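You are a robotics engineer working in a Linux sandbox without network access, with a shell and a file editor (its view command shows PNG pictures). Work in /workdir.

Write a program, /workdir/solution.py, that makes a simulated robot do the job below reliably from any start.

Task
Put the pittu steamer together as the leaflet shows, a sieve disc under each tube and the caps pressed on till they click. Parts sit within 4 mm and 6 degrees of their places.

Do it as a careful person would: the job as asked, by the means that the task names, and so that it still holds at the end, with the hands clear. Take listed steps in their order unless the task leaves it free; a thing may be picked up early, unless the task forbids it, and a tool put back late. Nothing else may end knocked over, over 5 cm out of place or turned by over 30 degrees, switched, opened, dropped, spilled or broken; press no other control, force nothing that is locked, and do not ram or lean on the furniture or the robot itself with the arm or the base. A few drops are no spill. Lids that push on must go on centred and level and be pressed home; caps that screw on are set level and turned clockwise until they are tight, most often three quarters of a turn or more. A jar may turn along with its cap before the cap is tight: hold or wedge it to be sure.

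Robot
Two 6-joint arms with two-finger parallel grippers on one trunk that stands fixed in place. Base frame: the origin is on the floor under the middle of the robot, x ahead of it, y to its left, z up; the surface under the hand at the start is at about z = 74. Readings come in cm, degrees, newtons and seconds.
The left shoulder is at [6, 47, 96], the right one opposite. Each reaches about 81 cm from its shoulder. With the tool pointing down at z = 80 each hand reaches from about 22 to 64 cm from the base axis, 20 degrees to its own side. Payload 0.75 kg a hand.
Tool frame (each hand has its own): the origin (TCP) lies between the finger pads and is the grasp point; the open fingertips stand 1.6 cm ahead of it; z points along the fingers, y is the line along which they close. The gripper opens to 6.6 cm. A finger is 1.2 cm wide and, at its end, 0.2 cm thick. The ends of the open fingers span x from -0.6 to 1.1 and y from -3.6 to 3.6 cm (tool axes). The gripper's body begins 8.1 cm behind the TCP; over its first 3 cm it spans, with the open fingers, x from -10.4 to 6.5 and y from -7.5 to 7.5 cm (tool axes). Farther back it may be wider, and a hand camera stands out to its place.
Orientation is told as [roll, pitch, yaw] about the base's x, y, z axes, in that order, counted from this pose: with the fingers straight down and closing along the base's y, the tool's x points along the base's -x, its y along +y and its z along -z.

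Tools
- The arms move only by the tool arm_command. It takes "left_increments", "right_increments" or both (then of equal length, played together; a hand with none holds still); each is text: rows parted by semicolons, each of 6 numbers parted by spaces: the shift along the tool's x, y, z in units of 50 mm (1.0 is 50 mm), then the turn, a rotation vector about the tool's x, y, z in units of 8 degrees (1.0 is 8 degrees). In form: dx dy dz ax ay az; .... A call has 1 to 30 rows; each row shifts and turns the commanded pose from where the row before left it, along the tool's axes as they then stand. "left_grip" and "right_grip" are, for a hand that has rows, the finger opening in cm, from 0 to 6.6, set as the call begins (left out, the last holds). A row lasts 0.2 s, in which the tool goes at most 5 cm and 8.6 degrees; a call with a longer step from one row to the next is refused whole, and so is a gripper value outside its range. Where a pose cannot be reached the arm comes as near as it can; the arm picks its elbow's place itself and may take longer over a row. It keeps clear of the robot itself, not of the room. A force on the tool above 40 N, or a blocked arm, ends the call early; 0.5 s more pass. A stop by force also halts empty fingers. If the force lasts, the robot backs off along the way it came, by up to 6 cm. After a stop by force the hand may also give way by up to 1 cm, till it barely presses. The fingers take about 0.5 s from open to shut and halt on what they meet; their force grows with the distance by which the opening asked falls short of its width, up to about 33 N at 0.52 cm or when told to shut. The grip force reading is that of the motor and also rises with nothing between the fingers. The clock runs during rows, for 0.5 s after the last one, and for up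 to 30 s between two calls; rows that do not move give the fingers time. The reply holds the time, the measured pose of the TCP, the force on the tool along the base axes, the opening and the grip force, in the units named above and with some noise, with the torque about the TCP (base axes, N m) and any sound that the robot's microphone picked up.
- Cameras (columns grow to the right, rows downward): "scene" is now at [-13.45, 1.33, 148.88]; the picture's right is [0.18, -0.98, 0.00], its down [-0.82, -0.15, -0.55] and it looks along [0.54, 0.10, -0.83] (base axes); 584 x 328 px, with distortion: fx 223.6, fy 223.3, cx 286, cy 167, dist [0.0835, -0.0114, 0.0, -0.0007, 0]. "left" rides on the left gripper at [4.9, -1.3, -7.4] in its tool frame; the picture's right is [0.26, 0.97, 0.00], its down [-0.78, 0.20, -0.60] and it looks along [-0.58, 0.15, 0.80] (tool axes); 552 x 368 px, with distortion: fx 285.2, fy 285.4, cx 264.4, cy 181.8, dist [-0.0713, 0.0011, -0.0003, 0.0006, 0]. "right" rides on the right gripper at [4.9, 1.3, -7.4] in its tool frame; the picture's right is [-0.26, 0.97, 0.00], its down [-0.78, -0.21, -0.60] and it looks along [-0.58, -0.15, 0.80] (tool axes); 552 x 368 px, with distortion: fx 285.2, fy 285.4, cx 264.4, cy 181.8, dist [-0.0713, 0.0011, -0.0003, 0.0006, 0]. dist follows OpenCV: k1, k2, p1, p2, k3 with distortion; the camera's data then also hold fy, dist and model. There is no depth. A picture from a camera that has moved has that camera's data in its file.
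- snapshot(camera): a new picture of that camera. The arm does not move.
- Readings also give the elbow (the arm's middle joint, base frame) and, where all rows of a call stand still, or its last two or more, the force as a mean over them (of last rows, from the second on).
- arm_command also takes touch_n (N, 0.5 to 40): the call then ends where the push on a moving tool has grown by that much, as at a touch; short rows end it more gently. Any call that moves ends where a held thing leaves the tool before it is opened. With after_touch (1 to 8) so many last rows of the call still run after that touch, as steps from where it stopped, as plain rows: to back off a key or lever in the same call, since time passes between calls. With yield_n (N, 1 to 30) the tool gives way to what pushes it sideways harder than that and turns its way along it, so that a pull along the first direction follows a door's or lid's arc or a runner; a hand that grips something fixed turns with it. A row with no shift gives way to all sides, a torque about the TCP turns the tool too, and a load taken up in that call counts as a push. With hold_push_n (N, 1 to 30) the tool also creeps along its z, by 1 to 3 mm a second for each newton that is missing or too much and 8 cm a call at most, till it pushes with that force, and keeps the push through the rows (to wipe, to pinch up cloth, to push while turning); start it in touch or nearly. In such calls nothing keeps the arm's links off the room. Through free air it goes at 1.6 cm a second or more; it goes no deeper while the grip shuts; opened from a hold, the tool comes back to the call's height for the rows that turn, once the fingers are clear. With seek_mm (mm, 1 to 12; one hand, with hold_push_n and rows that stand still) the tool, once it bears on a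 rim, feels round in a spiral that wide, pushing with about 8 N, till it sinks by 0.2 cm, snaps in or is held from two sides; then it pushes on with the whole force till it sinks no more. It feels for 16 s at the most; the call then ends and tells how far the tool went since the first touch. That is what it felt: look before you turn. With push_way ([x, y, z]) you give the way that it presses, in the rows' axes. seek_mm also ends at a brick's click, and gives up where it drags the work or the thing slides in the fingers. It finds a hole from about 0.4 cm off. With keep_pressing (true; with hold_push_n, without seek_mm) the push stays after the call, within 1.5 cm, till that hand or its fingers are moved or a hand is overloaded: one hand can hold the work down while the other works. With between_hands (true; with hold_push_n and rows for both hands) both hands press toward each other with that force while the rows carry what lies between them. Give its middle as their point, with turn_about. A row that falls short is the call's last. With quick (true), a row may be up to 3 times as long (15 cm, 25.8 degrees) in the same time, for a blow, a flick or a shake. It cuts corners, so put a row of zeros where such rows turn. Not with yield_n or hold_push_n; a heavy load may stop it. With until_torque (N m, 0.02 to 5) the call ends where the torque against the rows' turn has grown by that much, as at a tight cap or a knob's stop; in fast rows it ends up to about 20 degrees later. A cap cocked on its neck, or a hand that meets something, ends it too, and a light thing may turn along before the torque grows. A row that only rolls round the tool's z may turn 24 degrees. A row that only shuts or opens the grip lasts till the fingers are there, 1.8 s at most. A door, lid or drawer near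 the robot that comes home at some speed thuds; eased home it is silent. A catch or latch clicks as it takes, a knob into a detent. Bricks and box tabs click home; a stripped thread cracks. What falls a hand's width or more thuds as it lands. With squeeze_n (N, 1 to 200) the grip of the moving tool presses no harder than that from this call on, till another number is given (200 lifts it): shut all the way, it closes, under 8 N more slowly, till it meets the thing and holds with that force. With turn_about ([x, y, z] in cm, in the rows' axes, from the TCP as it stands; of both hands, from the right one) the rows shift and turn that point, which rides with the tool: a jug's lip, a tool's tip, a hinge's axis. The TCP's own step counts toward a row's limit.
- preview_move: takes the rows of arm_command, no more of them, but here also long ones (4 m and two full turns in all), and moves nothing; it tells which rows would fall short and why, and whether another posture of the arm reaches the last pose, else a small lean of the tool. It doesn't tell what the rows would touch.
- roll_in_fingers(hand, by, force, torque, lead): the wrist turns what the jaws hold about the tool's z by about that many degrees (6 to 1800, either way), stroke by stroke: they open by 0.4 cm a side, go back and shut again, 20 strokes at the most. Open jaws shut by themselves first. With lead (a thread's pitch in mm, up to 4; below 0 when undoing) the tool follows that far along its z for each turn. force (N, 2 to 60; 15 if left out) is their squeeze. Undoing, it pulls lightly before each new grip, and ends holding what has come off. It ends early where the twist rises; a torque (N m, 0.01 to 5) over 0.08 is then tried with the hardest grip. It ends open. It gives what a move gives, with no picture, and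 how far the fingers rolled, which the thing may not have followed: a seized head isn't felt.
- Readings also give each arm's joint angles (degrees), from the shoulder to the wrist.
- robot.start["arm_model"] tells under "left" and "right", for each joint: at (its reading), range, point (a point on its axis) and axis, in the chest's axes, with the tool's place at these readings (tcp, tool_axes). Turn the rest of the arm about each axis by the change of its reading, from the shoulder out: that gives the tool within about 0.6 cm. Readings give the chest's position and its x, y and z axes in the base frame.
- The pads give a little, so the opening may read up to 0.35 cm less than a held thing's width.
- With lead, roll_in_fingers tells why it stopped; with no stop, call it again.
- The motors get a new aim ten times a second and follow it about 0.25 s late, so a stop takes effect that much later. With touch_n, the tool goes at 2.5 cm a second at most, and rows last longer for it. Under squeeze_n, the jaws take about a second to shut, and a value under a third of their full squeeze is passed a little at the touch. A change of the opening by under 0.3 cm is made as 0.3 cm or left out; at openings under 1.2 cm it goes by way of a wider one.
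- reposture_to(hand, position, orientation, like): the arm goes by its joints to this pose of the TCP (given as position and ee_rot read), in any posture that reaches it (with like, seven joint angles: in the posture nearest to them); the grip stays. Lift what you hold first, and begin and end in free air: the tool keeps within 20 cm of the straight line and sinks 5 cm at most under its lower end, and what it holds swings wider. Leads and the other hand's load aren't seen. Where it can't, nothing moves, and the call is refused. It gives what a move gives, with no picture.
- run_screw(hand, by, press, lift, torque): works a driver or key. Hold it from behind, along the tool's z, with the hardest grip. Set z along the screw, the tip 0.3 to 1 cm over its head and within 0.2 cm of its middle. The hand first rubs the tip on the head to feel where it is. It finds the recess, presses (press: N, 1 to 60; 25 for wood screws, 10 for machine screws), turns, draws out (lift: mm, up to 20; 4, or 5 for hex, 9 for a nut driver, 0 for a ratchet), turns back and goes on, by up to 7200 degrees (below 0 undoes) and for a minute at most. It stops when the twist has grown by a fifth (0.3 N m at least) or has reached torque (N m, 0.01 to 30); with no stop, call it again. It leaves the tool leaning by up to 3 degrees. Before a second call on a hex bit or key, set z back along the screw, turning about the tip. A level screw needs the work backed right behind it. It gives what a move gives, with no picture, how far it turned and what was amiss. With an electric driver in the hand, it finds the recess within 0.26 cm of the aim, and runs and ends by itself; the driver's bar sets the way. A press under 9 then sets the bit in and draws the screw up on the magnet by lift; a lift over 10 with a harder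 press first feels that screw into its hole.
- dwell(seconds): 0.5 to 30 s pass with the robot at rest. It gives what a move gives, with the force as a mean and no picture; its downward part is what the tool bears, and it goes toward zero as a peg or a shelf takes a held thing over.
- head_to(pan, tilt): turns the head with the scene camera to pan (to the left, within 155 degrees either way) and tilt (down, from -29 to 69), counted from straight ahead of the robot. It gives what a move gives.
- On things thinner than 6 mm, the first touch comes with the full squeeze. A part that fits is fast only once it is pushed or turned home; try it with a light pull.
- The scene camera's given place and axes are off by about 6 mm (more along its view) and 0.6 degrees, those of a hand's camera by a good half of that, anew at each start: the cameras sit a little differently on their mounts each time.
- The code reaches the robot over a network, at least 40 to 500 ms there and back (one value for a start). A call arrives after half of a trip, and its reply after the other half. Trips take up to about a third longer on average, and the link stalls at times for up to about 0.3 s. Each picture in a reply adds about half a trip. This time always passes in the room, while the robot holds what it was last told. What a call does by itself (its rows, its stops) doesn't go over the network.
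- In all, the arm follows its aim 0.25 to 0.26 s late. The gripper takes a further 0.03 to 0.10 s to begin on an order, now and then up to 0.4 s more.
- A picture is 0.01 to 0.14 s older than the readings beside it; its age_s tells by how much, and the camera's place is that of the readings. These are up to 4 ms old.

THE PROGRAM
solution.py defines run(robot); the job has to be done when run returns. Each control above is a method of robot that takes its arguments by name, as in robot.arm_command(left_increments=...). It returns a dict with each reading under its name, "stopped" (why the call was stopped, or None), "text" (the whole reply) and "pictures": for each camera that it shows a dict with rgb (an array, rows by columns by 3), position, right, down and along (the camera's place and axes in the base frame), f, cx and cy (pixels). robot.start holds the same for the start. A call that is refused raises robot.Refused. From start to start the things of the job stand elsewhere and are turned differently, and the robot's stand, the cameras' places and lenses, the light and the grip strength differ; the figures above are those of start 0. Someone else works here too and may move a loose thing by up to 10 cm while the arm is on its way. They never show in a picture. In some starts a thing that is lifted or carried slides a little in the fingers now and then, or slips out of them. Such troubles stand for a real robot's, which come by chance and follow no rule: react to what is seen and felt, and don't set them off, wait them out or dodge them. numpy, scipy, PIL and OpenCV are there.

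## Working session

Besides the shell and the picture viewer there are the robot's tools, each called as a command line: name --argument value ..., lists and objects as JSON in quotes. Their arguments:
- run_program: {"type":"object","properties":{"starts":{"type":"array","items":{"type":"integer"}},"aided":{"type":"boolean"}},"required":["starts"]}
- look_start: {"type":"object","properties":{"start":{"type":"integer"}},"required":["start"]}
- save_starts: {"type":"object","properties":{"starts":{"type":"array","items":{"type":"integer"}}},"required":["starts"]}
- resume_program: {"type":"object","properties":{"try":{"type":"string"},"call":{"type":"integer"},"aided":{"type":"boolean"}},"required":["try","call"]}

Start 0 reads:
t: 0.0
left_position: [26.83, 11.08, 106.87]
left_ee_rot: [1.0, 0.6, -0.1]
left_ft_force: [-0.2, 0.3, 0.3]
left_wrist_torque: [-0.01, 0.0, 0.0]
left_width: 6.59
left_gripper_force: 0.1
left_joint angles: [59.9, 12.0, 0.0, 72.8, 0.1, 96.4, 59.7]
left_elbow: [12.09, 36.59, 124.1]
right_position: [33.54, -10.6, 97.1]
right_ee_rot: [-1.0, 0.8, 0.3]
right_ft_force: [0.1, -0.3, 0.6]
right_wrist_torque: [0.03, -0.03, 0.0]
right_width: 6.59
right_gripper_force: 0.0
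right_joint angles: [52.9, 21.3, 0.0, 77.7, 0.1, 82.3, 52.5]
right_elbow: [15.9, -33.9, 121.82]
chest position: [0.01, -0.01, 95.99]
chest axes: [[1.0, 0.0, 0.0], [0.0, 1.0, 0.0], [0.0, 0.0, 1.0]]
head pan, tilt: [10.4, 56.5]
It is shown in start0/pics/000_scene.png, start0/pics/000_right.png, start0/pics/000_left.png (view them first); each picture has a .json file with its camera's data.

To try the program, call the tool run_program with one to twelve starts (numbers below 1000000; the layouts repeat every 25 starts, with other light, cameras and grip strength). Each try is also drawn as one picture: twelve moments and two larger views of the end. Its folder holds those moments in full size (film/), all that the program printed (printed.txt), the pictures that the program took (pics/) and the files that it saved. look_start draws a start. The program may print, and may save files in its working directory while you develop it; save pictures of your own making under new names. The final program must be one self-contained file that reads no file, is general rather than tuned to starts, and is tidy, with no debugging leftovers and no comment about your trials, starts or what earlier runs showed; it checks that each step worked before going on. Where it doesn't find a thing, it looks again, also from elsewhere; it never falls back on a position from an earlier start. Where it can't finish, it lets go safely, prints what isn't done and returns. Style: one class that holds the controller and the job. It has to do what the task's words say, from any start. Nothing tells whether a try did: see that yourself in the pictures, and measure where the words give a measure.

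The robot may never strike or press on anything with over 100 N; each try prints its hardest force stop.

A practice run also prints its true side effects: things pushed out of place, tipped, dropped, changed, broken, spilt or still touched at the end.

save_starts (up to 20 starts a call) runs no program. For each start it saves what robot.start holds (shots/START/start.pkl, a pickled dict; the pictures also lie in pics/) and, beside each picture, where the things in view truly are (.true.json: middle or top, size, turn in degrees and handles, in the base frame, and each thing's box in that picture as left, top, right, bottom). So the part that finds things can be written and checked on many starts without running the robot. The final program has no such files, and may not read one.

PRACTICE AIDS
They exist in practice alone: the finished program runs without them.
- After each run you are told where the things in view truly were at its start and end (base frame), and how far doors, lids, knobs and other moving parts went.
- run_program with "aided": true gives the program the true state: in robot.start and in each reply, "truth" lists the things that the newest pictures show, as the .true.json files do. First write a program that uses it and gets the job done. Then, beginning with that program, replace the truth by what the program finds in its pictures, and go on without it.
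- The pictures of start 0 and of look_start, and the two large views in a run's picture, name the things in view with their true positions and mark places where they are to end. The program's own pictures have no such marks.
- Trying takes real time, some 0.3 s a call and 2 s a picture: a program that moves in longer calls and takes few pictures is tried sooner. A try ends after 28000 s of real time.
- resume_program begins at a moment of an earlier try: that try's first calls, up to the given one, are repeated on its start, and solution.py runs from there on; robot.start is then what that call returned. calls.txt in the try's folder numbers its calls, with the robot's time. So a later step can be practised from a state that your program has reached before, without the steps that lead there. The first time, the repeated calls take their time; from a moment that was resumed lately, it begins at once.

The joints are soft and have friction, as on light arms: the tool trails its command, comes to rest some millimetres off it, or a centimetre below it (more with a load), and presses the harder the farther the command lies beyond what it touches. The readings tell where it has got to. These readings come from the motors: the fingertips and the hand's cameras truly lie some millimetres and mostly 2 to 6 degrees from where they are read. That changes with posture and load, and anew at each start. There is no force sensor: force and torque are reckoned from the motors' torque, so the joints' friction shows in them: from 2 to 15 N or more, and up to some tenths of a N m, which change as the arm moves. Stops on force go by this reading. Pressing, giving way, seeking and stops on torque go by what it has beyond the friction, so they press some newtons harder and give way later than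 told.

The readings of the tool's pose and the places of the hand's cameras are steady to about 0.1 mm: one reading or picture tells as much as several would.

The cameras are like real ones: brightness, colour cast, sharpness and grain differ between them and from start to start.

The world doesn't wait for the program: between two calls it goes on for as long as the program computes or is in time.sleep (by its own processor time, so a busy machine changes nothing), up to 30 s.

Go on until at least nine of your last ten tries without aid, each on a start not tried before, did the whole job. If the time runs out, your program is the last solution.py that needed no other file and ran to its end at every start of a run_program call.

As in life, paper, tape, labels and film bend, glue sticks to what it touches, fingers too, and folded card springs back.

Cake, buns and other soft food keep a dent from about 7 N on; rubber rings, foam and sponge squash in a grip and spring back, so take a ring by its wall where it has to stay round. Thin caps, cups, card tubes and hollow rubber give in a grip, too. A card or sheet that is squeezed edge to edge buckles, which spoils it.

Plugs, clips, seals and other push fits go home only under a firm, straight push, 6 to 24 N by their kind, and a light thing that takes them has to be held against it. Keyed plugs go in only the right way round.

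```bash
cd /workdir; ls -laR . | head -50; nproc; free -g; python3 --version
```

```text
.:
total 16
drwxr-xr-x  4 agent agent 4096 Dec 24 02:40 .
drwxr-xr-x 22 root  root  4096 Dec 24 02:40 ..
drwxr-xr-x  2 agent agent 4096 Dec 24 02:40 pics
drwxr-xr-x  3 agent agent 4096 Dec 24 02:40 start0

./pics:
total 8
drwxr-xr-x 2 agent agent 4096 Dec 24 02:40 .
drwxr-xr-x 4 agent agent 4096 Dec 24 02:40 ..

./start0:
total 12
drwxr-xr-x 3 agent agent 4096 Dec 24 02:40 .
drwxr-xr-x 4 agent agent 4096 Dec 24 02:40 ..
drwxr-xr-x 2 agent agent 4096 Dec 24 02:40 pics

./start0/pics:
total 964
drwxr-xr-x 2 agent agent   4096 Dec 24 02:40 .
drwxr-xr-x 3 agent agent   4096 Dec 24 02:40 ..
-rw-r--r-- 1 agent agent    274 Jan  1  1970 000_left.json
-rw-r--r-- 1 agent agent 301243 Jan  1  1970 000_left.png
-rw-r--r-- 1 agent agent    274 Jan  1  1970 000_right.json
-rw-r--r-- 1 agent agent 327469 Jan  1  1970 000_right.png
-rw-r--r-- 1 agent agent    272 Jan  1  1970 000_scene.json
-rw-r--r-- 1 agent agent 334554 Jan  1  1970 000_scene.png
2
               total        used        free      shared  buff/cache   available
Mem:               3           0           3           0           0           3
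Swap:              0           0           0
Python 3.13.15
```

View /workdir/start0/pics/000_scene.png

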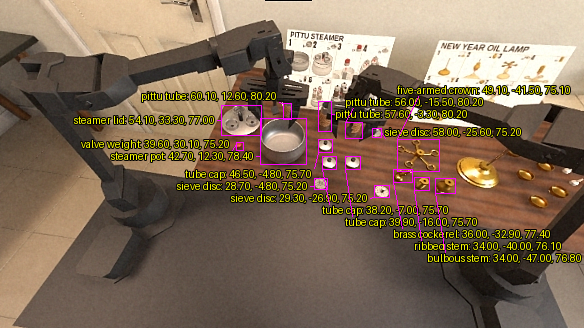

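View /workdir/start0/pics/000_right.png

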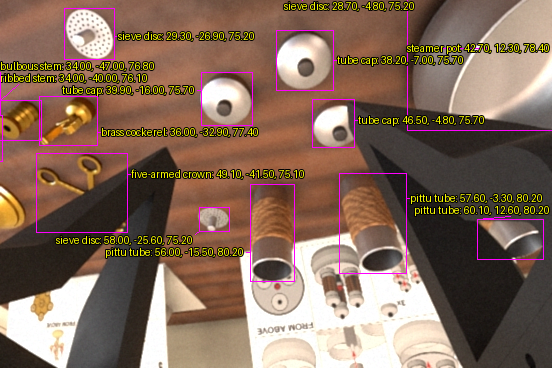

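View /workdir/start0/pics/000_left.png

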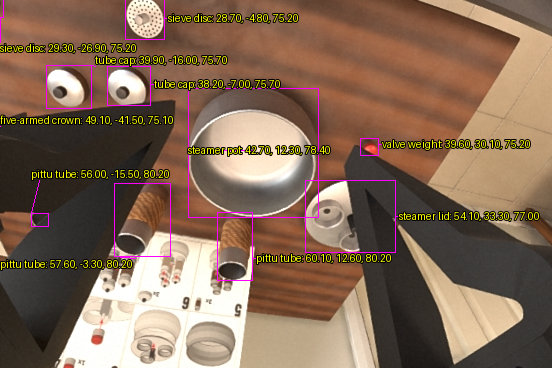

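save_starts --starts '[0,1,2,3,4,5,6,7,8,9,10,11,12,13,14,15,16,17,18,19]'

```text
shots/0: start.pkl, pics/000_scene.true.json, pics/000_right.true.json, pics/000_left.true.json
shots/1: start.pkl, pics/000_scene.true.json, pics/000_right.true.json, pics/000_left.true.json
shots/2: start.pkl, pics/000_scene.true.json, pics/000_right.true.json, pics/000_left.true.json
shots/3: start.pkl, pics/000_scene.true.json, pics/000_right.true.json, pics/000_left.true.json
shots/4: start.pkl, pics/000_scene.true.json, pics/000_right.true.json, pics/000_left.true.json
shots/5: start.pkl, pics/000_scene.true.json, pics/000_right.true.json, pics/000_left.true.json
shots/6: start.pkl, pics/000_scene.true.json, pics/000_right.true.json, pics/000_left.true.json
shots/7: start.pkl, pics/000_scene.true.json, pics/000_right.true.json, pics/000_left.true.json
shots/8: start.pkl, pics/000_scene.true.json, pics/000_right.true.json, pics/000_left.true.json
shots/9: start.pkl, pics/000_scene.true.json, pics/000_right.true.json, pics/000_left.true.json
shots/10: start.pkl, pics/000_scene.true.json, pics/000_right.true.json, pics/000_left.true.json
shots/11: start.pkl, pics/000_scene.true.json, pics/000_right.true.json, pics/000_left.true.json
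shots/12: start.pkl, pics/000_scene.true.json, pics/000_right.true.json, pics/000_left.true.json
shots/13: start.pkl, pics/000_scene.true.json, pics/000_right.true.json, pics/000_left.true.json
shots/14: start.pkl, pics/000_scene.true.json, pics/000_right.true.json, pics/000_left.true.json
shots/15: start.pkl, pics/000_scene.true.json, pics/000_right.true.json, pics/000_left.true.json
shots/16: start.pkl, pics/000_scene.true.json, pics/000_right.true.json, pics/000_left.true.json
shots/17: start.pkl, pics/000_scene.true.json, pics/000_right.true.json, pics/000_left.true.json
shots/18: start.pkl, pics/000_scene.true.json, pics/000_right.true.json, pics/000_left.true.json
shots/19: start.pkl, pics/000_scene.true.json, pics/000_right.true.json, pics/000_left.true.json
```

```bash
cd /workdir; cat start0/pics/*.json; echo; pip list 2>/dev/null
```

```text
{"position": [22.07, 9.75, 114.27], "right": [-0.2515, 0.9677, 0.0217], "down": [0.7833, 0.1903, 0.5917], "along": [0.5684, 0.1658, -0.8059], "f": 285.2, "cx": 264.4, "cy": 181.8, "fy": 285.4, "dist": [-0.0713, 0.0011, -0.0003, 0.0006, 0], "model": "radial", "age_s": 0.044}{"position": [28.79, -9.21, 104.62], "right": [0.252, 0.9675, -0.0182], "down": [0.785, -0.1934, 0.5885], "along": [0.566, -0.1625, -0.8082], "f": 285.2, "cx": 264.4, "cy": 181.8, "fy": 285.4, "dist": [-0.0713, 0.0011, -0.0003, 0.0006, 0], "model": "radial", "age_s": 0.048}{"position": [-13.45, 1.33, 148.88], "right": [0.1804, -0.9836, 0.0], "down": [-0.8205, -0.1505, -0.5515], "along": [0.5425, 0.0995, -0.8342], "f": 223.6, "cx": 286.0, "cy": 167.0, "fy": 223.3, "dist": [0.0835, -0.0114, 0.0, -0.0007, 0], "model": "radial", "age_s": 0.033}
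```

```bash
cd /workdir; ls shots/0 shots/0/pics; cat shots/0/pics/000_scene.true.json; echo; cat shots/0/pics/000_left.true.json; echo; python3 -c "
import pickle
s=pickle.load(open('shots/0/start.pkl','rb'))
for k,v in s.items():
    if k=='pictures':
        for c,p in v.items():
            print(c,{a:(b if a!='rgb' else b.shape) for a,b in p.items()})
    else: print(k,repr(v))
"; python3 -c "
import numpy,scipy,cv2,PIL;print(numpy.__version__,scipy.__version__,cv2.__version__,PIL.__version__)"; python3 -c "import torch"; python3 -c "import matplotlib"; python3 -c "import sklearn"; which gcc g++ cc
```

```text
shots/0:
pics
start.pkl

shots/0/pics:
000_left.json
000_left.png
000_left.true.json
000_right.json
000_right.png
000_right.true.json
000_scene.json
000_scene.png
000_scene.true.json
{"time_s": 0.0, "things": [{"name": "steamer pot", "centre": [42.7, 12.3, 78.4], "size": [18.6, 18.6, 8.8], "yaw": 88.0, "tilt": 0, "foot_top_z": [74.0, 82.8], "box": [260, 118, 306, 164]}, {"name": "steamer lid", "centre": [54.1, 33.3, 77.0], "size": [17.6, 17.6, 6.0], "yaw": 175.0, "tilt": 0, "foot_top_z": [74.0, 80.0], "box": [221, 105, 261, 135]}, {"name": "valve weight", "centre": [39.6, 30.1, 75.2], "size": [2.2, 2.2, 2.4], "yaw": 85.0, "tilt": 0, "foot_top_z": [74.0, 76.4], "box": [236, 142, 243, 150]}, {"name": "sieve disc", "centre": [28.7, -4.8, 75.2], "size": [4.7, 4.7, 2.4], "yaw": 174.0, "tilt": 0, "foot_top_z": [74.0, 76.4], "box": [314, 178, 327, 189]}, {"name": "pittu tube", "centre": [60.1, 12.6, 80.2], "size": [5.3, 5.3, 12.5], "yaw": -156.0, "tilt": 0, "foot_top_z": [74.0, 86.5], "box": [283, 103, 291, 119]}, {"name": "sieve disc", "centre": [58.0, -25.6, 75.2], "size": [4.7, 4.7, 2.4], "yaw": -60.0, "tilt": 0, "foot_top_z": [74.0, 76.4], "box": [372, 128, 381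, 137]}, {"name": "pittu tube", "centre": [57.6, -3.3, 80.2], "size": [5.3, 5.3, 12.5], "yaw": 174.0, "tilt": 0, "foot_top_z": [74.0, 86.5], "box": [318, 101, 331, 131]}, {"name": "sieve disc", "centre": [29.3, -26.9, 75.2], "size": [4.7, 4.7, 2.4], "yaw": -120.0, "tilt": 0, "foot_top_z": [74.0, 76.4], "box": [374, 185, 389, 197]}, {"name": "pittu tube", "centre": [56.0, -15.5, 80.2], "size": [5.3, 5.3, 12.5], "yaw": 51.0, "tilt": 0, "foot_top_z": [74.0, 86.5], "box": [345, 122, 362, 138]}, {"name": "tube cap", "centre": [46.5, -4.8, 75.7], "size": [5.7, 5.7, 3.4], "yaw": 79.0, "tilt": 0, "foot_top_z": [74.0, 77.4], "box": [318, 139, 332, 152]}, {"name": "tube cap", "centre": [38.2, -7.0, 75.7], "size": [5.7, 5.7, 3.4], "yaw": 86.0, "tilt": 0, "foot_top_z": [74.0, 77.4], "box": [322, 156, 336, 169]}, {"name": "tube cap", "centre": [39.9, -16.0, 75.7], "size": [5.7, 5.7, 3.4], "yaw": 33.0, "tilt": 0, "foot_top_z": [74.0, 77.4], "box": [345, 156, 360, 169]}, {"name": "brass cockerel", "centre": [36.0, -32.9, 77.4], "size": [4.7, 3.0, 6.8], "yaw": -90.0, "tilt": 0, "foot_top_z": [74.0, 80.8], "box": [393, 169, 412, 182]}, {"name": "ribbed stem", "centre": [34.0, -40.0, 76.1], "size": [2.7, 2.5, 4.2], "yaw": 90.0, "tilt": 0, "foot_top_z": [74.0, 78.2], "box": [414, 177, 429, 190]}, {"name": "five-armed crown", "centre": [49.1, -41.5, 75.1], "size": [15.6, 15.1, 2.2], "yaw": -90.0, "tilt": 0, "foot_top_z": [74.0, 76.2], "box": [397, 139, 439, 171]}, {"name": "bulbous stem", "centre": [34.0, -47.0, 76.8], "size": [4.4, 4.2, 5.6], "yaw": 90.0, "tilt": 0, "foot_top_z": [74.0, 79.6], "box": [435, 178, 455, 193]}]}
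{"time_s": 0.0, "things": [{"name": "steamer pot", "centre": [42.7, 12.3, 78.4], "size": [18.6, 18.6, 8.8], "yaw": 88.0, "tilt": 0, "foot_top_z": [74.0, 82.8], "box": [188, 88, 318, 217]}, {"name": "steamer lid", "centre": [54.1, 33.3, 77.0], "size": [17.6, 17.6, 6.0], "yaw": 175.0, "tilt": 0, "foot_top_z": [74.0, 80.0], "box": [305, 180, 395, 252]}, {"name": "valve weight", "centre": [39.6, 30.1, 75.2], "size": [2.2, 2.2, 2.4], "yaw": 85.0, "tilt": 0, "foot_top_z": [74.0, 76.4], "box": [360, 138, 378, 155]}, {"name": "sieve disc", "centre": [28.7, -4.8, 75.2], "size": [4.7, 4.7, 2.4], "yaw": 174.0, "tilt": 0, "foot_top_z": [74.0, 76.4], "box": [125, -3, 164, 39]}, {"name": "pittu tube", "centre": [60.1, 12.6, 80.2], "size": [5.3, 5.3, 12.5], "yaw": -156.0, "tilt": 0, "foot_top_z": [74.0, 86.5], "box": [217, 212, 252, 280]}, {"name": "sieve disc", "centre": [58.0, -25.6, 75.2], "size": [4.7, 4.7, 2.4], "yaw": -60.0, "tilt": 0, "foot_top_z": [74.0, 76.4]}, {"name": "pittu tube", "centre": [57.6, -3.3, 80.2], "size": [5.3, 5.3, 12.5], "yaw": 174.0, "tilt": 0, "foot_top_z": [74.0, 86.5], "box": [114, 183, 170, 256]}, {"name": "sieve disc", "centre": [29.3, -26.9, 75.2], "size": [4.7, 4.7, 2.4], "yaw": -120.0, "tilt": 0, "foot_top_z": [74.0, 76.4], "box": [-27, -17, 3, 17]}, {"name": "pittu tube", "centre": [56.0, -15.5, 80.2], "size": [5.3, 5.3, 12.5], "yaw": 51.0, "tilt": 0, "foot_top_z": [74.0, 86.5], "box": [31, 213, 48, 226]}, {"name": "tube cap", "centre": [46.5, -4.8, 75.7], "size": [5.7, 5.7, 3.4], "yaw": 79.0, "tilt": 0, "foot_top_z": [74.0, 77.4]}, {"name": "tube cap", "centre": [38.2, -7.0, 75.7], "size": [5.7, 5.7, 3.4], "yaw": 86.0, "tilt": 0, "foot_top_z": [74.0, 77.4], "box": [107, 66, 150, 105]}, {"name": "tube cap", "centre": [39.9, -16.0, 75.7], "size": [5.7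, 5.7, 3.4], "yaw": 33.0, "tilt": 0, "foot_top_z": [74.0, 77.4], "box": [46, 65, 91, 108]}, {"name": "brass cockerel", "centre": [36.0, -32.9, 77.4], "size": [4.7, 3.0, 6.8], "yaw": -90.0, "tilt": 0, "foot_top_z": [74.0, 80.8]}, {"name": "ribbed stem", "centre": [34.0, -40.0, 76.1], "size": [2.7, 2.5, 4.2], "yaw": 90.0, "tilt": 0, "foot_top_z": [74.0, 78.2]}, {"name": "five-armed crown", "centre": [49.1, -41.5, 75.1], "size": [15.6, 15.1, 2.2], "yaw": -90.0, "tilt": 0, "foot_top_z": [74.0, 76.2], "box": [-36, 118, -21, 126]}, {"name": "bulbous stem", "centre": [34.0, -47.0, 76.8], "size": [4.4, 4.2, 5.6], "yaw": 90.0, "tilt": 0, "foot_top_z": [74.0, 79.6]}]}
stopped None
text 't: 0.0\nleft_position: [26.83, 11.08, 106.87]\nleft_ee_rot: [1.0, 0.6, -0.1]\nleft_ft_force: [-0.2, 0.3, 0.3]\nleft_wrist_torque: [-0.01, 0.0, 0.0]\nleft_width: 6.59\nleft_gripper_force: 0.1\nleft_joint angles: [59.9, 12.0, 0.0, 72.8, 0.1, 96.4, 59.7]\nleft_elbow: [12.09, 36.59, 124.1]\nright_position: [33.54, -10.6, 97.1]\nright_ee_rot: [-1.0, 0.8, 0.3]\nright_ft_force: [0.1, -0.3, 0.6]\nright_wrist_torque: [0.03, -0.03, 0.0]\nright_width: 6.59\nright_gripper_force: 0.0\nright_joint angles: [52.9, 21.3, 0.0, 77.7, 0.1, 82.3, 52.5]\nright_elbow: [15.9, -33.9, 121.82]\nchest position: [0.01, -0.01, 95.99]\nchest axes: [[1.0, 0.0, 0.0], [0.0, 1.0, 0.0], [0.0, 0.0, 1.0]]\nhead pan, tilt: [10.4, 56.5]'
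t 0.0
left_position [26.83, 11.08, 106.87]
left_ee_rot [1.0, 0.6, -0.1]
left_ft_force [-0.2, 0.3, 0.3]
left_wrist_torque [-0.01, 0.0, 0.0]
left_width 6.59
left_gripper_force 0.1
left_joint angles [59.9, 12.0, 0.0, 72.8, 0.1, 96.4, 59.7]
left_elbow [12.09, 36.59, 124.1]
right_position [33.54, -10.6, 97.1]
right_ee_rot [-1.0, 0.8, 0.3]
right_ft_force [0.1, -0.3, 0.6]
right_wrist_torque [0.03, -0.03, 0.0]
right_width 6.59
right_gripper_force 0.0
right_joint angles [52.9, 21.3, 0.0, 77.7, 0.1, 82.3, 52.5]
right_elbow [15.9, -33.9, 121.82]
chest position [0.01, -0.01, 95.99]
chest axes [[1.0, 0.0, 0.0], [0.0, 1.0, 0.0], [0.0, 0.0, 1.0]]
head pan, tilt [10.4, 56.5]
scene {'position': array([-13.45,   1.33, 148.88]), 'right': array([ 0.1804, -0.9836,  0.    ]), 'down': array([-0.8205, -0.1505, -0.5515]), 'along': array([ 0.5425,  0.0995, -0.8342]), 'f': 223.6, 'cx': 286.0, 'cy': 167.0, 'fy': 223.3, 'dist': array([ 0.0835, -0.0114,  0.    , -0.0007,  0.    ]), 'model': 'radial', 'age_s': 0.033, 'rgb': (328, 584, 3)}
right {'position': array([ 28.79,  -9.21, 104.62]), 'right': array([ 0.252 ,  0.9675, -0.0182]), 'down': array([ 0.785 , -0.1934,  0.5885]), 'along': array([ 0.566 , -0.1625, -0.8082]), 'f': 285.2, 'cx': 264.4, 'cy': 181.8, 'fy': 285.4, 'dist': array([-0.0713,  0.0011, -0.0003,  0.0006,  0.    ]), 'model': 'radial', 'age_s': 0.048, 'rgb': (368, 552, 3)}
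left {'position': array([ 22.07,   9.75, 114.27]), 'right': array([-0.2515,  0.9677,  0.0217]), 'down': array([0.7833, 0.1903, 0.5917]), 'along': array([ 0.5684,  0.1658, -0.8059]), 'f': 285.2, 'cx': 264.4, 'cy': 181.8, 'fy': 285.4, 'dist': array([-0.0713,  0.0011, -0.0003,  0.0006,  0.    ]), 'model': 'radial', 'age_s': 0.044, 'rgb': (368, 552, 3)}
arm_model {'left': {'at': [59.86, 11.99, 0.0, 72.79, 0.09, 96.42, 59.67], 'range': [[-175.0, 175.0], [-104.0, 70.0], [0.0, 0.0], [2.0, 178.0], [-175.0, 175.0], [-105.0, 126.0], [-175.0, 175.0]], 'point': [[6.0, 47.0, -4.8], [6.0, 47.0, 0.0], [6.0, 47.0, 0.0], [12.05, 36.57, 28.11], [22.05, 19.35, 29.93], [27.06, 10.74, 30.84], [26.93, 10.92, 20.37]], 'axis': [[0.0, 0.0, -1.0], [0.8648, 0.5021, 0.0], [0.0, 0.0, 0.0], [0.8648, 0.5021, 0.0], [-0.5001, 0.8612, -0.0909], [0.8649, 0.502, -0.0016], [0.0119, -0.0173, 0.9998]], 'slides': [False, False, False, False, False, False, False], 'tcp': [26.83, 11.08, 10.87], 'tool_axes': [[-0.9999, 0.0025, 0.0111], [0.0027, 0.9998, 0.0172], [-0.0111, 0.0173, -0.9998]]}, 'right': {'at': [52.86, 21.33, 0.0, 77.7, 0.07, 82.26, 52.48], 'range': [[-175.0, 175.0], [-104.0, 70.0], [0.0, 0.0], [2.0, 178.0], [-175.0, 175.0], [-105.0, 126.0], [-175.0, 175.0]], 'point': [[6.0, -47.0, -4.81], [6.0, -47.0, 0.0], [6.0, -47.0, 0.0], [15.94, -33.88, 25.78], [27.86, -18.13, 22.64], [33.83, -10.26, 21.07], [33.67, -10.44, 10.6]], 'axis': [[0.0, 0.0, 1.0], [-0.7972, 0.6037, 0.0], [0.0, 0.0, 0.0], [-0.7972, 0.6037, 0.0], [0.5962, 0.7873, -0.157], [-0.7971, 0.6039, 0.0012], [-0.0145, -0.0172, -0.9997]], 'slides': [False, False, False, False, False, False, False], 'tcp': [33.54, -10.6, 1.1], 'tool_axes': [[-0.9999, -0.0056, 0.0138], [-0.0058, 0.9998, -0.0171], [-0.0137, -0.0172, -0.9998]]}}
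2.3.5 1.16.1 4.12.0 12.3.0Traceback (most recent call last):
  File "<string>", line 1, in <module>
    import torch
ModuleNotFoundError: No module named 'torch'
Traceback (most recent call last):
  File "<string>", line 1, in <module>
    import matplotlib
ModuleNotFoundError: No module named 'matplotlib'
Traceback (most recent call last):
  File "<string>", line 1, in <module>
    import sklearn
ModuleNotFoundError: No module named 'sklearn'
which: no gcc in (/usr/local/sbin:/usr/local/bin:/usr/sbin:/usr/bin:/sbin:/bin)
which: no g++ in (/usr/local/sbin:/usr/local/bin:/usr/sbin:/usr/bin:/sbin:/bin)
which: no cc in (/usr/local/sbin:/usr/local/bin:/usr/sbin:/usr/bin:/sbin:/bin)
```

look_start --start 1

```text
t: 0.0
left_position: [36.72, 19.93, 102.56]
left_ee_rot: [0.8, 0.9, -0.2]
left_ft_force: [-0.4, 0.3, -0.7]
left_wrist_torque: [-0.01, -0.02, 0.0]
left_width: 6.6
left_gripper_force: 0.0
left_joint angles: [41.4, 10.7, 0.0, 82.8, 0.0, 87.7, 41.2]
left_elbow: [14.6, 39.38, 124.39]
right_position: [34.06, -9.0, 103.4]
right_ee_rot: [-1.1, 0.8, 0.3]
right_ft_force: [-1.1, -0.3, 0.0]
right_wrist_torque: [0.03, 0.03, 0.0]
right_width: 6.6
right_gripper_force: 0.0
right_joint angles: [53.6, 24.4, 0.0, 60.8, 0.0, 96.1, 53.2]
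right_elbow: [16.61, -32.69, 120.92]
chest position: [0.01, 0.01, 96.01]
chest axes: [[1.0, 0.0, 0.0], [0.0, 1.0, 0.0], [0.0, 0.0, 1.0]]
head pan, tilt: [22.1, 55.5]
pictures: runs/002_start1/pics/000_scene.png, runs/002_start1/pics/000_right.png, runs/002_start1/pics/000_left.png
```

View /workdir/runs/002_start1/pics/000_scene.png

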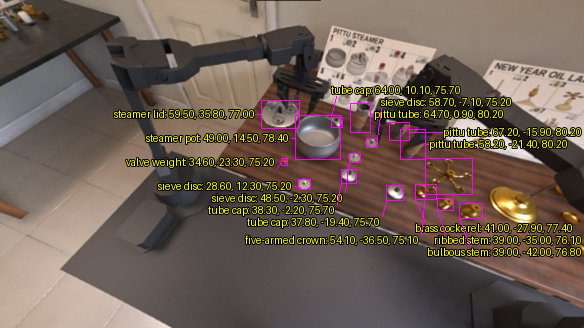

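```bash
cd /workdir; mkdir -p tmp; python3 -c "
import cv2,numpy as np
for k in range(2):
    ims=[cv2.imread(f'shots/{i}/pics/000_scene.png') for i in range(k*10,k*10+9)]
    print([i.shape for i in ims])
    ims=[cv2.resize(i,(584,328)) for i in ims]
    cv2.imwrite(f'tmp/m{k}.png',np.vstack([np.hstack(ims[r*3:r*3+3]) for r in range(3)]))
"
```

```text
[(328, 584, 3), (328, 584, 3), (328, 584, 3), (328, 584, 3), (328, 584, 3), (328, 584, 3), (328, 584, 3), (328, 584, 3), (328, 584, 3)]
[(328, 584, 3), (328, 584, 3), (328, 584, 3), (328, 584, 3), (328, 584, 3), (328, 584, 3), (328, 584, 3), (328, 584, 3), (328, 584, 3)]
```

View /workdir/tmp/m0.png

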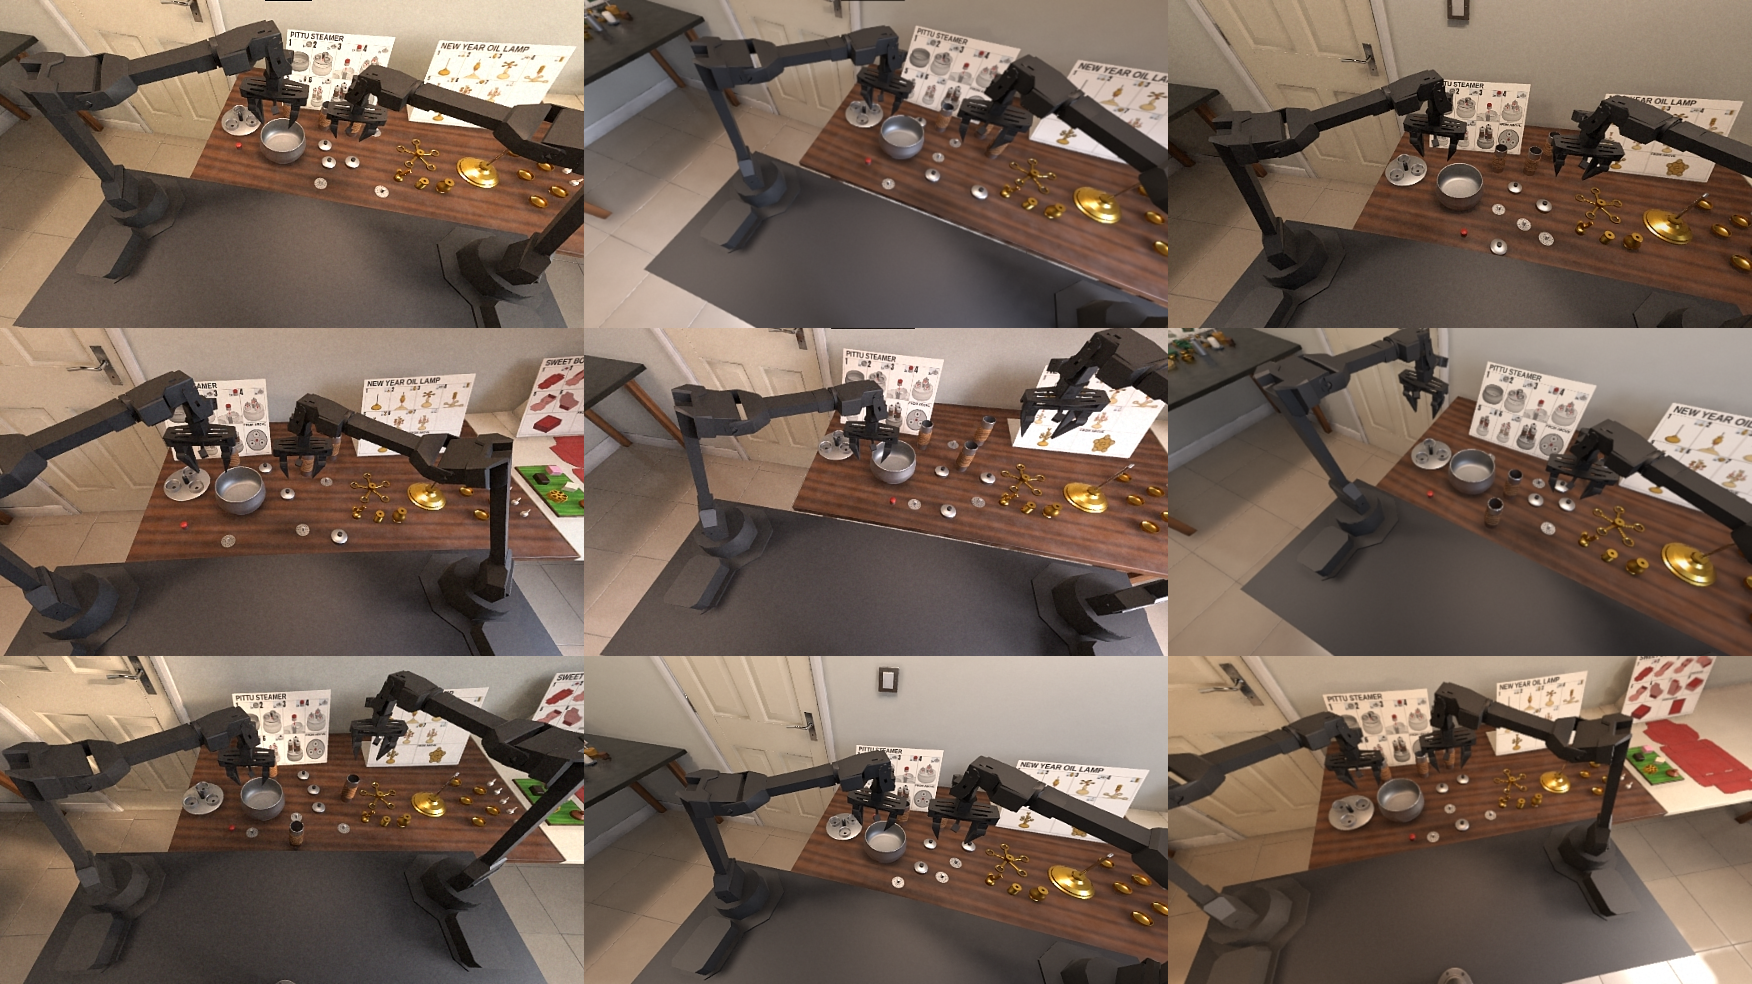

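save_starts --starts '[20,21,22,23,24,25,26,27,28,29,30,31,32,33,34,35,36,37,38,39]'

```text
shots/20: start.pkl, pics/000_scene.true.json, pics/000_right.true.json, pics/000_left.true.json
shots/21: start.pkl, pics/000_scene.true.json, pics/000_right.true.json, pics/000_left.true.json
shots/22: start.pkl, pics/000_scene.true.json, pics/000_right.true.json, pics/000_left.true.json
shots/23: start.pkl, pics/000_scene.true.json, pics/000_right.true.json, pics/000_left.true.json
shots/24: start.pkl, pics/000_scene.true.json, pics/000_right.true.json, pics/000_left.true.json
shots/25: start.pkl, pics/000_scene.true.json, pics/000_right.true.json, pics/000_left.true.json
shots/26: start.pkl, pics/000_scene.true.json, pics/000_right.true.json, pics/000_left.true.json
shots/27: start.pkl, pics/000_scene.true.json, pics/000_right.true.json, pics/000_left.true.json
shots/28: start.pkl, pics/000_scene.true.json, pics/000_right.true.json, pics/000_left.true.json
shots/29: start.pkl, pics/000_scene.true.json, pics/000_right.true.json, pics/000_left.true.json
shots/30: start.pkl, pics/000_scene.true.json, pics/000_right.true.json, pics/000_left.true.json
shots/31: start.pkl, pics/000_scene.true.json, pics/000_right.true.json, pics/000_left.true.json
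shots/32: start.pkl, pics/000_scene.true.json, pics/000_right.true.json, pics/000_left.true.json
shots/33: start.pkl, pics/000_scene.true.json, pics/000_right.true.json, pics/000_left.true.json
shots/34: start.pkl, pics/000_scene.true.json, pics/000_right.true.json, pics/000_left.true.json
shots/35: start.pkl, pics/000_scene.true.json, pics/000_right.true.json, pics/000_left.true.json
shots/36: start.pkl, pics/000_scene.true.json, pics/000_right.true.json, pics/000_left.true.json
shots/37: start.pkl, pics/000_scene.true.json, pics/000_right.true.json, pics/000_left.true.json
shots/38: start.pkl, pics/000_scene.true.json, pics/000_right.true.json, pics/000_left.true.json
shots/39: start.pkl, pics/000_scene.true.json, pics/000_right.true.json, pics/000_left.true.json
```

```bash
cd /workdir; cat > tmp/lay.py <<'E'
import json,glob,pickle
for s in range(0,28):
    T={}
    for c in ('scene','left','right'):
        try: d=json.load(open(f'shots/{s}/pics/000_{c}.true.json'))
        except Exception as e: continue
        for t in d['things']:
            T[(t['name'],tuple(t['centre']))]=t
    out={}
    for (n,c),t in T.items():
        out.setdefault(n,[]).append((c[0],c[1]) if n!='steamer lid' else (c[0],c[1],t['yaw']))
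    st=pickle.load(open(f'shots/{s}/start.pkl','rb'))
    print(s,'z',t['foot_top_z'][0],st['left_position'],st['right_position'],st['head pan, tilt'],st['pictures']['scene']['position'])
    for n in ('steamer pot','steamer lid','valve weight','sieve disc','pittu tube','tube cap','brass cockerel','five-armed crown'):
        print('    ',n,out.get(n))
E
python3 tmp/lay.py
```

```text
0 z 74.0 [26.83, 11.08, 106.87] [33.54, -10.6, 97.1] [10.4, 56.5] [-13.45   1.33 148.88]
     steamer pot [(42.7, 12.3)]
     steamer lid [(54.1, 33.3, 175.0)]
     valve weight [(39.6, 30.1)]
     sieve disc [(28.7, -4.8), (58.0, -25.6), (29.3, -26.9)]
     pittu tube [(60.1, 12.6), (57.6, -3.3), (56.0, -15.5)]
     tube cap [(46.5, -4.8), (38.2, -7.0), (39.9, -16.0)]
     brass cockerel [(36.0, -32.9)]
     five-armed crown [(49.1, -41.5)]
1 z 74.0 [36.72, 19.93, 102.56] [34.06, -9.0, 103.4] [22.1, 55.5] [-13.76   2.82 149.02]
     steamer pot [(49.0, 14.5)]
     steamer lid [(59.5, 35.8, 103.0)]
     valve weight [(34.6, 23.3)]
     sieve disc [(28.6, 12.3), (58.7, -7.1), (48.5, -2.3)]
     pittu tube [(64.7, 0.9), (58.2, -21.4), (67.2, -15.9)]
     tube cap [(64.0, 10.1), (38.3, -2.2), (37.8, -19.4)]
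     brass cockerel [(41.0, -27.9)]
     five-armed crown [(54.1, -36.5)]
2 z 74.0 [32.17, 14.8, 106.46] [35.68, -21.74, 102.51] [10.5, 46.6] [-12.37   1.55 150.18]
     steamer pot [(44.2, 10.2)]
     steamer lid [(51.9, 34.6, 59.0)]
     valve weight [(27.1, 5.7)]
     sieve disc [(39.6, -5.5), (34.9, -14.5), (30.9, -21.7)]
     pittu tube [(60.2, -3.7), (61.1, -16.8), (71.9, -24.9)]
     tube cap [(50.4, -11.1), (24.4, -6.2), (43.7, -21.6)]
     brass cockerel [(36.0, -32.9)]
     five-armed crown [(49.1, -41.5)]
3 z 74.0 [31.53, 16.15, 106.43] [34.65, -6.39, 99.89] [-2.2, 51.8] [-12.46  -0.32 149.06]
     steamer pot [(46.1, 14.4)]
     steamer lid [(53.9, 36.6, -94.0)]
     valve weight [(33.9, 33.4)]
     sieve disc [(27.7, 17.8), (53.0, -19.5), (30.9, -8.0)]
     pittu tube [(63.1, 18.8), (58.7, -11.5), (67.5, -23.5)]
     tube cap [(46.6, -3.3), (61.0, 5.6), (27.3, -20.1)]
     brass cockerel [(36.0, -27.9)]
     five-armed crown [(49.1, -36.5)]
4 z 74.0 [33.74, 10.44, 97.08] [40.74, -31.83, 106.97] [11.5, 55.7] [-13.38   1.49 148.99]
     steamer pot [(49.8, 4.9)]
     steamer lid [(58.2, 31.3, 156.0)]
     valve weight [(33.3, 2.4)]
     sieve disc [(34.0, -5.9), (69.0, -20.1), (39.7, -29.3)]
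     pittu tube [(65.8, -6.3), (56.1, -23.1), (72.5, -30.6)]
     tube cap [(32.9, -18.1), (51.6, -15.4), (51.3, -33.0)]
     brass cockerel [(41.0, -37.9)]
     five-armed crown [(54.1, -46.5)]
5 z 74.0 [40.53, 43.54, 102.65] [34.65, -5.61, 96.94] [27.6, 54.1] [-13.93   3.55 149.2 ]
     steamer pot [(43.7, 27.0)]
     steamer lid [(47.8, 48.4, -170.0)]
     valve weight [(28.5, 37.1)]
     sieve disc [(58.4, 25.0), (36.1, -6.6), (54.4, 2.0)]
     pittu tube [(28.6, 11.8), (43.4, 10.4), (62.7, -15.5)]
     tube cap [(56.0, -5.9), (45.1, 0.7), (48.4, -9.8)]
     brass cockerel [(36.0, -17.9)]
     five-armed crown [(49.1, -26.5)]
6 z 74.0 [33.56, 11.0, 100.55] [42.52, -26.23, 102.21] [0.0, 57.8] [-1.3470e+01  1.0000e-02  1.4872e+02]
     steamer pot [(44.0, 9.5)]
     steamer lid [(47.4, 36.2, 160.0)]
     valve weight [(31.6, 21.5)]
     sieve disc [(37.7, -4.7), (30.2, 13.4), (32.1, -23.8)]
     pittu tube [(60.6, 6.4), (47.7, -27.2), (25.6, -4.0)]
     tube cap [(42.0, -14.4), (61.1, -8.6), (52.0, -12.9)]
     brass cockerel [(36.0, -32.9)]
     five-armed crown [(49.1, -41.5)]
7 z 74.0 [27.04, 10.39, 105.91] [27.03, -10.36, 106.11] [13.4, 47.7] [-12.63   1.92 150.09]
     steamer pot [(42.4, 9.1)]
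     steamer lid [(50.1, 30.7, -7.0)]
     valve weight [(59.4, 17.4)]
     sieve disc [(27.3, 0.7), (33.7, -15.8), (41.8, -21.2)]
     pittu tube [(59.9, 3.6), (60.1, -14.0), (72.8, -21.7)]
     tube cap [(35.4, -7.3), (48.6, -10.3), (51.3, -26.5)]
     brass cockerel [(36.0, -32.9)]
     five-armed crown None
8 z 74.0 [37.98, 17.18, 97.12] [33.83, -9.81, 103.8] [-11.3, 58.6] [-13.71  -1.41 148.62]
     steamer pot [(44.0, 9.5)]
     steamer lid [(44.9, 30.6, 84.0)]
     valve weight [(27.4, 7.2)]
     sieve disc [(26.7, -0.9), (39.0, -10.2), (32.2, -26.5)]
     pittu tube [(61.5, -1.6), (61.0, 15.7), (64.8, -14.8)]
     tube cap [(53.9, -19.3), (50.4, -8.7), (29.2, -13.4)]
     brass cockerel [(36.0, -32.9)]
     five-armed crown None
9 z 74.0 [33.23, 12.1, 103.64] [35.07, -22.76, 105.21] [6.8, 42.8] [-12.04   1.04 150.81]
     steamer pot [(44.0, 4.5)]
     steamer lid [(53.1, 26.6, 110.0)]
     valve weight [(57.4, 7.0)]
     sieve disc [(29.1, 1.6), (53.4, -11.1), (32.8, -30.1)]
     pittu tube [(60.4, -18.8), (40.4, -11.4), (65.4, 3.7)]
     tube cap [(32.2, -18.6), (50.4, -28.2), (41.5, -28.9)]
     brass cockerel [(36.0, -37.9)]
     five-armed crown [(49.1, -46.5)]
10 z 74.0 [44.98, 28.08, 99.96] [35.0, -2.77, 96.86] [29.4, 56.8] [-14.31   3.6  148.84]
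     steamer pot [(41.6, 21.6)]
     steamer lid [(56.1, 45.0, -162.0)]
     valve weight [(40.2, 36.5)]
     sieve disc [(59.3, -13.2), (29.0, -15.4), (42.8, 0.3)]
     pittu tube [(53.4, -1.6), (63.1, 7.5), (61.8, -3.7)]
     tube cap [(61.3, 23.8), (29.7, 4.7), (46.0, -13.1)]
     brass cockerel [(36.0, -22.9)]
     five-armed crown [(49.1, -31.5)]
11 z 74.0 [27.81, 8.03, 104.63] [37.38, -18.54, 99.88] [5.1, 47.5] [-12.42   0.74 150.12]
     steamer pot [(46.5, 5.8)]
     steamer lid [(47.9, 29.5, -69.0)]
     valve weight [(33.2, 17.1)]
     sieve disc [(26.2, 7.5), (54.1, -29.8)]
     pittu tube [(62.5, -29.9), (52.4, -11.7), (60.8, -17.9)]
     tube cap [(32.0, -20.5), (41.4, -14.8), (43.5, -27.2)]
     brass cockerel [(36.0, -37.9)]
     five-armed crown [(49.1, -46.5)]
12 z 74.0 [41.62, 20.88, 97.11] [26.94, -10.48, 108.36] [-0.5, 60.5] [-1.3790e+01 -5.0000e-02  1.4836e+02]
     steamer pot [(45.8, 11.0)]
     steamer lid [(42.5, 33.7, 164.0)]
     valve weight [(28.9, 14.5)]
     sieve disc [(28.7, 1.5), (31.3, -13.5), (39.4, -14.1)]
     pittu tube [(57.6, -27.0), (63.2, 6.2), (56.2, -7.8)]
     tube cap [(39.2, -5.0), (55.4, -18.7), (41.6, -23.5)]
     brass cockerel [(36.0, -32.9)]
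     five-armed crown None
13 z 74.0 [28.65, 3.64, 106.15] [44.58, -34.96, 102.1] [-4.6, 56.5] [-13.35  -0.59 148.88]
     steamer pot [(46.0, -4.4)]
     steamer lid [(62.4, 17.2, 94.0)]
     valve weight [(27.8, 9.4)]
     sieve disc [(32.1, -14.6), (57.0, -19.2), (37.2, -20.9)]
     pittu tube [(66.7, -32.5), (67.6, -20.6), (69.7, -7.2)]
     tube cap [(46.6, -19.2), (56.8, -30.4), (43.4, -34.9)]
     brass cockerel [(41.0, -47.9)]
     five-armed crown [(54.1, -56.5)]
14 z 74.0 [35.12, 33.59, 104.48] [39.44, -60.64, 96.32] [22.0, 59.2] [-14.16   2.64 148.55]
     steamer pot [(38.0, 25.2)]
     steamer lid [(50.3, 47.4, -87.0)]
     valve weight [(30.4, 51.1)]
     sieve disc [(32.6, 10.1), (27.3, -2.2), (35.7, 1.6)]
     pittu tube [(58.8, 11.4), (60.1, 2.9), (66.5, -12.1)]
     tube cap [(54.1, 20.4), (51.0, 2.1), (55.7, -9.8)]
     brass cockerel None
     five-armed crown None
15 z 74.0 [37.53, 18.3, 99.95] [26.78, -10.96, 106.27] [-0.6, 44.6] [-1.2120e+01 -9.0000e-02  1.5054e+02]
     steamer pot [(44.0, 9.5)]
     steamer lid [(51.4, 31.7, 5.0)]
     valve weight [(26.2, 19.8)]
     sieve disc [(62.9, 5.7), (52.8, -25.0), (44.8, -8.4)]
     pittu tube [(58.4, 14.6), (52.0, -11.6), (60.4, -7.3)]
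     tube cap [(28.0, 7.9), (33.9, -16.6), (42.7, -26.0)]
     brass cockerel [(36.0, -32.9)]
     five-armed crown None
16 z 74.0 [43.96, 29.14, 99.39] [34.35, -69.29, 96.98] [-5.3, 49.6] [-12.61  -0.75 149.82]
     steamer pot [(41.9, 10.7)]
     steamer lid [(50.6, 34.4, -18.0)]
     valve weight [(29.7, 30.7)]
     sieve disc [(26.0, -14.2), (36.5, -7.9), (42.7, -20.9)]
     pittu tube [(59.8, 4.8), (48.7, -6.5), (64.2, -19.3)]
     tube cap [(59.1, 17.5), (51.5, -19.6), (58.4, -5.2)]
     brass cockerel None
     five-armed crown None
17 z 74.0 [31.25, 16.55, 107.56] [33.72, -10.3, 97.12] [7.3, 58.6] [-13.63   0.9  148.62]
     steamer pot [(47.3, 20.7)]
     steamer lid [(47.0, 44.2, 76.0)]
     valve weight [(31.3, 33.1)]
     sieve disc [(30.5, -0.8), (30.8, 13.8), (26.7, -14.5)]
     pittu tube [(51.9, -7.5), (62.7, -15.0), (39.5, 4.2)]
     tube cap [(43.5, -16.9), (62.0, 1.1), (49.5, 5.5)]
     brass cockerel [(36.0, -22.9)]
     five-armed crown [(49.1, -31.5)]
18 z 74.0 [32.79, 13.23, 99.43] [27.05, -10.02, 106.11] [7.9, 57.8] [-13.54   0.99 148.72]
     steamer pot [(43.3, 9.1)]
     steamer lid [(49.3, 31.9, -170.0)]
     valve weight [(26.3, 20.2)]
     sieve disc [(57.4, 17.3), (31.6, -5.5), (34.6, -16.3)]
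     pittu tube [(61.7, 5.3), (60.1, -23.4), (51.7, -13.4)]
     tube cap [(39.7, -6.5), (61.2, -14.8), (45.9, -23.9)]
     brass cockerel [(36.0, -32.9)]
     five-armed crown None
19 z 74.0 [31.89, 15.39, 101.92] [32.99, -12.57, 102.73] [5.0, 49.7] [-12.62   0.71 149.8 ]
     steamer pot [(48.7, 14.0)]
     steamer lid [(56.9, 36.5, -15.0)]
     valve weight [(42.2, 33.8)]
     sieve disc [(31.1, 9.8), (31.7, -7.3), (42.0, -2.5)]
     pittu tube [(66.3, 0.0), (67.3, -11.8), (52.6, -19.5)]
     tube cap [(51.7, -0.6), (53.6, -10.7), (31.5, -15.9)]
     brass cockerel [(41.0, -27.9)]
     five-armed crown [(54.1, -36.5)]
20 z 74.0 [34.75, 28.68, 102.04] [35.0, -2.16, 96.96] [24.9, 53.6] [-13.71   3.23 149.26]
     steamer pot [(36.0, 27.7)]
     steamer lid [(47.3, 50.2, 178.0)]
     valve weight [(35.3, 44.5)]
     sieve disc [(27.6, 7.6), (41.7, 1.5), (28.2, -5.5)]
     pittu tube [(55.8, 29.6), (38.9, -12.0), (48.2, -12.4)]
     tube cap [(47.2, 9.0), (38.3, 9.6), (52.1, 1.0)]
     brass cockerel [(31.0, -17.9)]
     five-armed crown [(44.1, -26.5)]
21 z 74.0 [33.14, 12.31, 101.73] [32.68, -13.32, 103.62] [10.2, 54.5] [-13.22   1.35 149.15]
     steamer pot [(44.0, 9.5)]
     steamer lid [(35.8, 32.8, 48.0)]
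     valve weight [(31.5, 5.2)]
     sieve disc [(59.1, 1.3), (33.7, -15.1), (32.9, -26.0)]
     pittu tube [(59.2, 15.2), (60.8, -9.2), (53.1, -10.5)]
     tube cap [(28.8, -3.5), (42.0, -4.9), (48.2, -27.5)]
     brass cockerel [(36.0, -32.9)]
     five-armed crown [(49.1, -41.5)]
22 z 74.0 [37.4, 18.59, 101.72] [33.34, -11.39, 100.6] [0.4, 42.5] [-1.1950e+01  6.0000e-02  1.5087e+02]
     steamer pot [(48.8, 15.4)]
     steamer lid [(49.6, 36.2, -87.0)]
     valve weight [(35.7, 23.8)]
     sieve disc [(29.8, 3.7), (42.2, -1.9), (36.0, -20.2)]
     pittu tube [(64.7, 16.4), (61.0, -5.2), (59.2, -22.7)]
     tube cap [(40.8, -12.4), (65.0, 3.4), (49.9, -19.4)]
     brass cockerel [(41.0, -27.9)]
     five-armed crown [(54.1, -36.5)]
23 z 74.0 [33.59, 11.02, 104.76] [37.43, -18.34, 100.66] [-3.6, 54.3] [-13.09  -0.47 149.17]
     steamer pot [(49.0, 14.5)]
     steamer lid [(57.0, 36.1, -73.0)]
     valve weight [(28.2, 21.6)]
     sieve disc [(52.0, -10.9), (59.0, 0.8), (50.7, -3.8)]
     pittu tube [(64.8, 9.1), (56.0, -23.4), (30.7, -7.8)]
     tube cap [(68.5, -16.2), (41.2, -7.4), (64.8, -6.5)]
     brass cockerel [(41.0, -27.9)]
     five-armed crown [(54.1, -36.5)]
24 z 74.0 [26.44, 11.98, 107.61] [40.41, -18.38, 97.11] [7.4, 47.1] [-12.41   1.06 150.18]
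     steamer pot [(44.0, 9.5)]
     steamer lid [(43.9, 33.8, -8.0)]
     valve weight [(26.9, 8.6)]
     sieve disc [(53.1, -16.4), (30.9, -11.5), (52.8, -27.3)]
     pittu tube [(57.8, 11.4), (64.6, -10.7), (62.5, -23.1)]
     tube cap [(52.8, -7.7), (29.8, -22.3), (43.6, -20.9)]
     brass cockerel [(36.0, -32.9)]
     five-armed crown [(49.1, -41.5)]
25 z 74.0 [32.42, 14.23, 103.31] [26.81, -10.73, 106.15] [10.7, 48.7] [-12.64   1.52 149.95]
     steamer pot [(42.7, 12.3)]
     steamer lid [(54.1, 33.3, 175.0)]
     valve weight [(39.6, 30.1)]
     sieve disc [(28.7, -4.8), (58.0, -25.6), (29.4, -26.9)]
     pittu tube [(60.1, 12.7), (57.6, -3.3), (56.0, -15.5)]
     tube cap [(46.5, -4.8), (38.2, -7.0), (39.9, -16.0)]
     brass cockerel [(36.0, -32.9)]
     five-armed crown None
26 z 74.0 [31.74, 15.7, 103.15] [34.07, -8.84, 100.64] [17.4, 48.5] [-12.85   2.45 149.97]
     steamer pot [(49.0, 14.5)]
     steamer lid [(59.5, 35.8, 103.0)]
     valve weight [(34.6, 23.3)]
     sieve disc [(28.6, 12.3), (58.7, -7.1), (48.5, -2.3)]
     pittu tube [(64.7, 0.9), (58.2, -21.4), (67.2, -15.9)]
     tube cap [(64.0, 10.1), (38.3, -2.2), (37.8, -19.4)]
     brass cockerel [(41.0, -27.9)]
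     five-armed crown [(54.1, -36.5)]
27 z 74.0 [38.78, 15.41, 97.08] [30.05, -18.76, 109.67] [21.7, 52.6] [-13.45   2.89 149.4 ]
     steamer pot [(44.2, 10.2)]
     steamer lid [(51.9, 34.6, 59.0)]
     valve weight [(27.1, 5.7)]
     sieve disc [(39.6, -5.5), (34.9, -14.5), (30.9, -21.7)]
     pittu tube [(60.2, -3.7), (61.1, -16.8), (71.9, -24.9)]
     tube cap [(50.4, -11.1), (24.4, -6.2), (43.7, -21.6)]
     brass cockerel [(36.0, -32.9)]
     five-armed crown None
```

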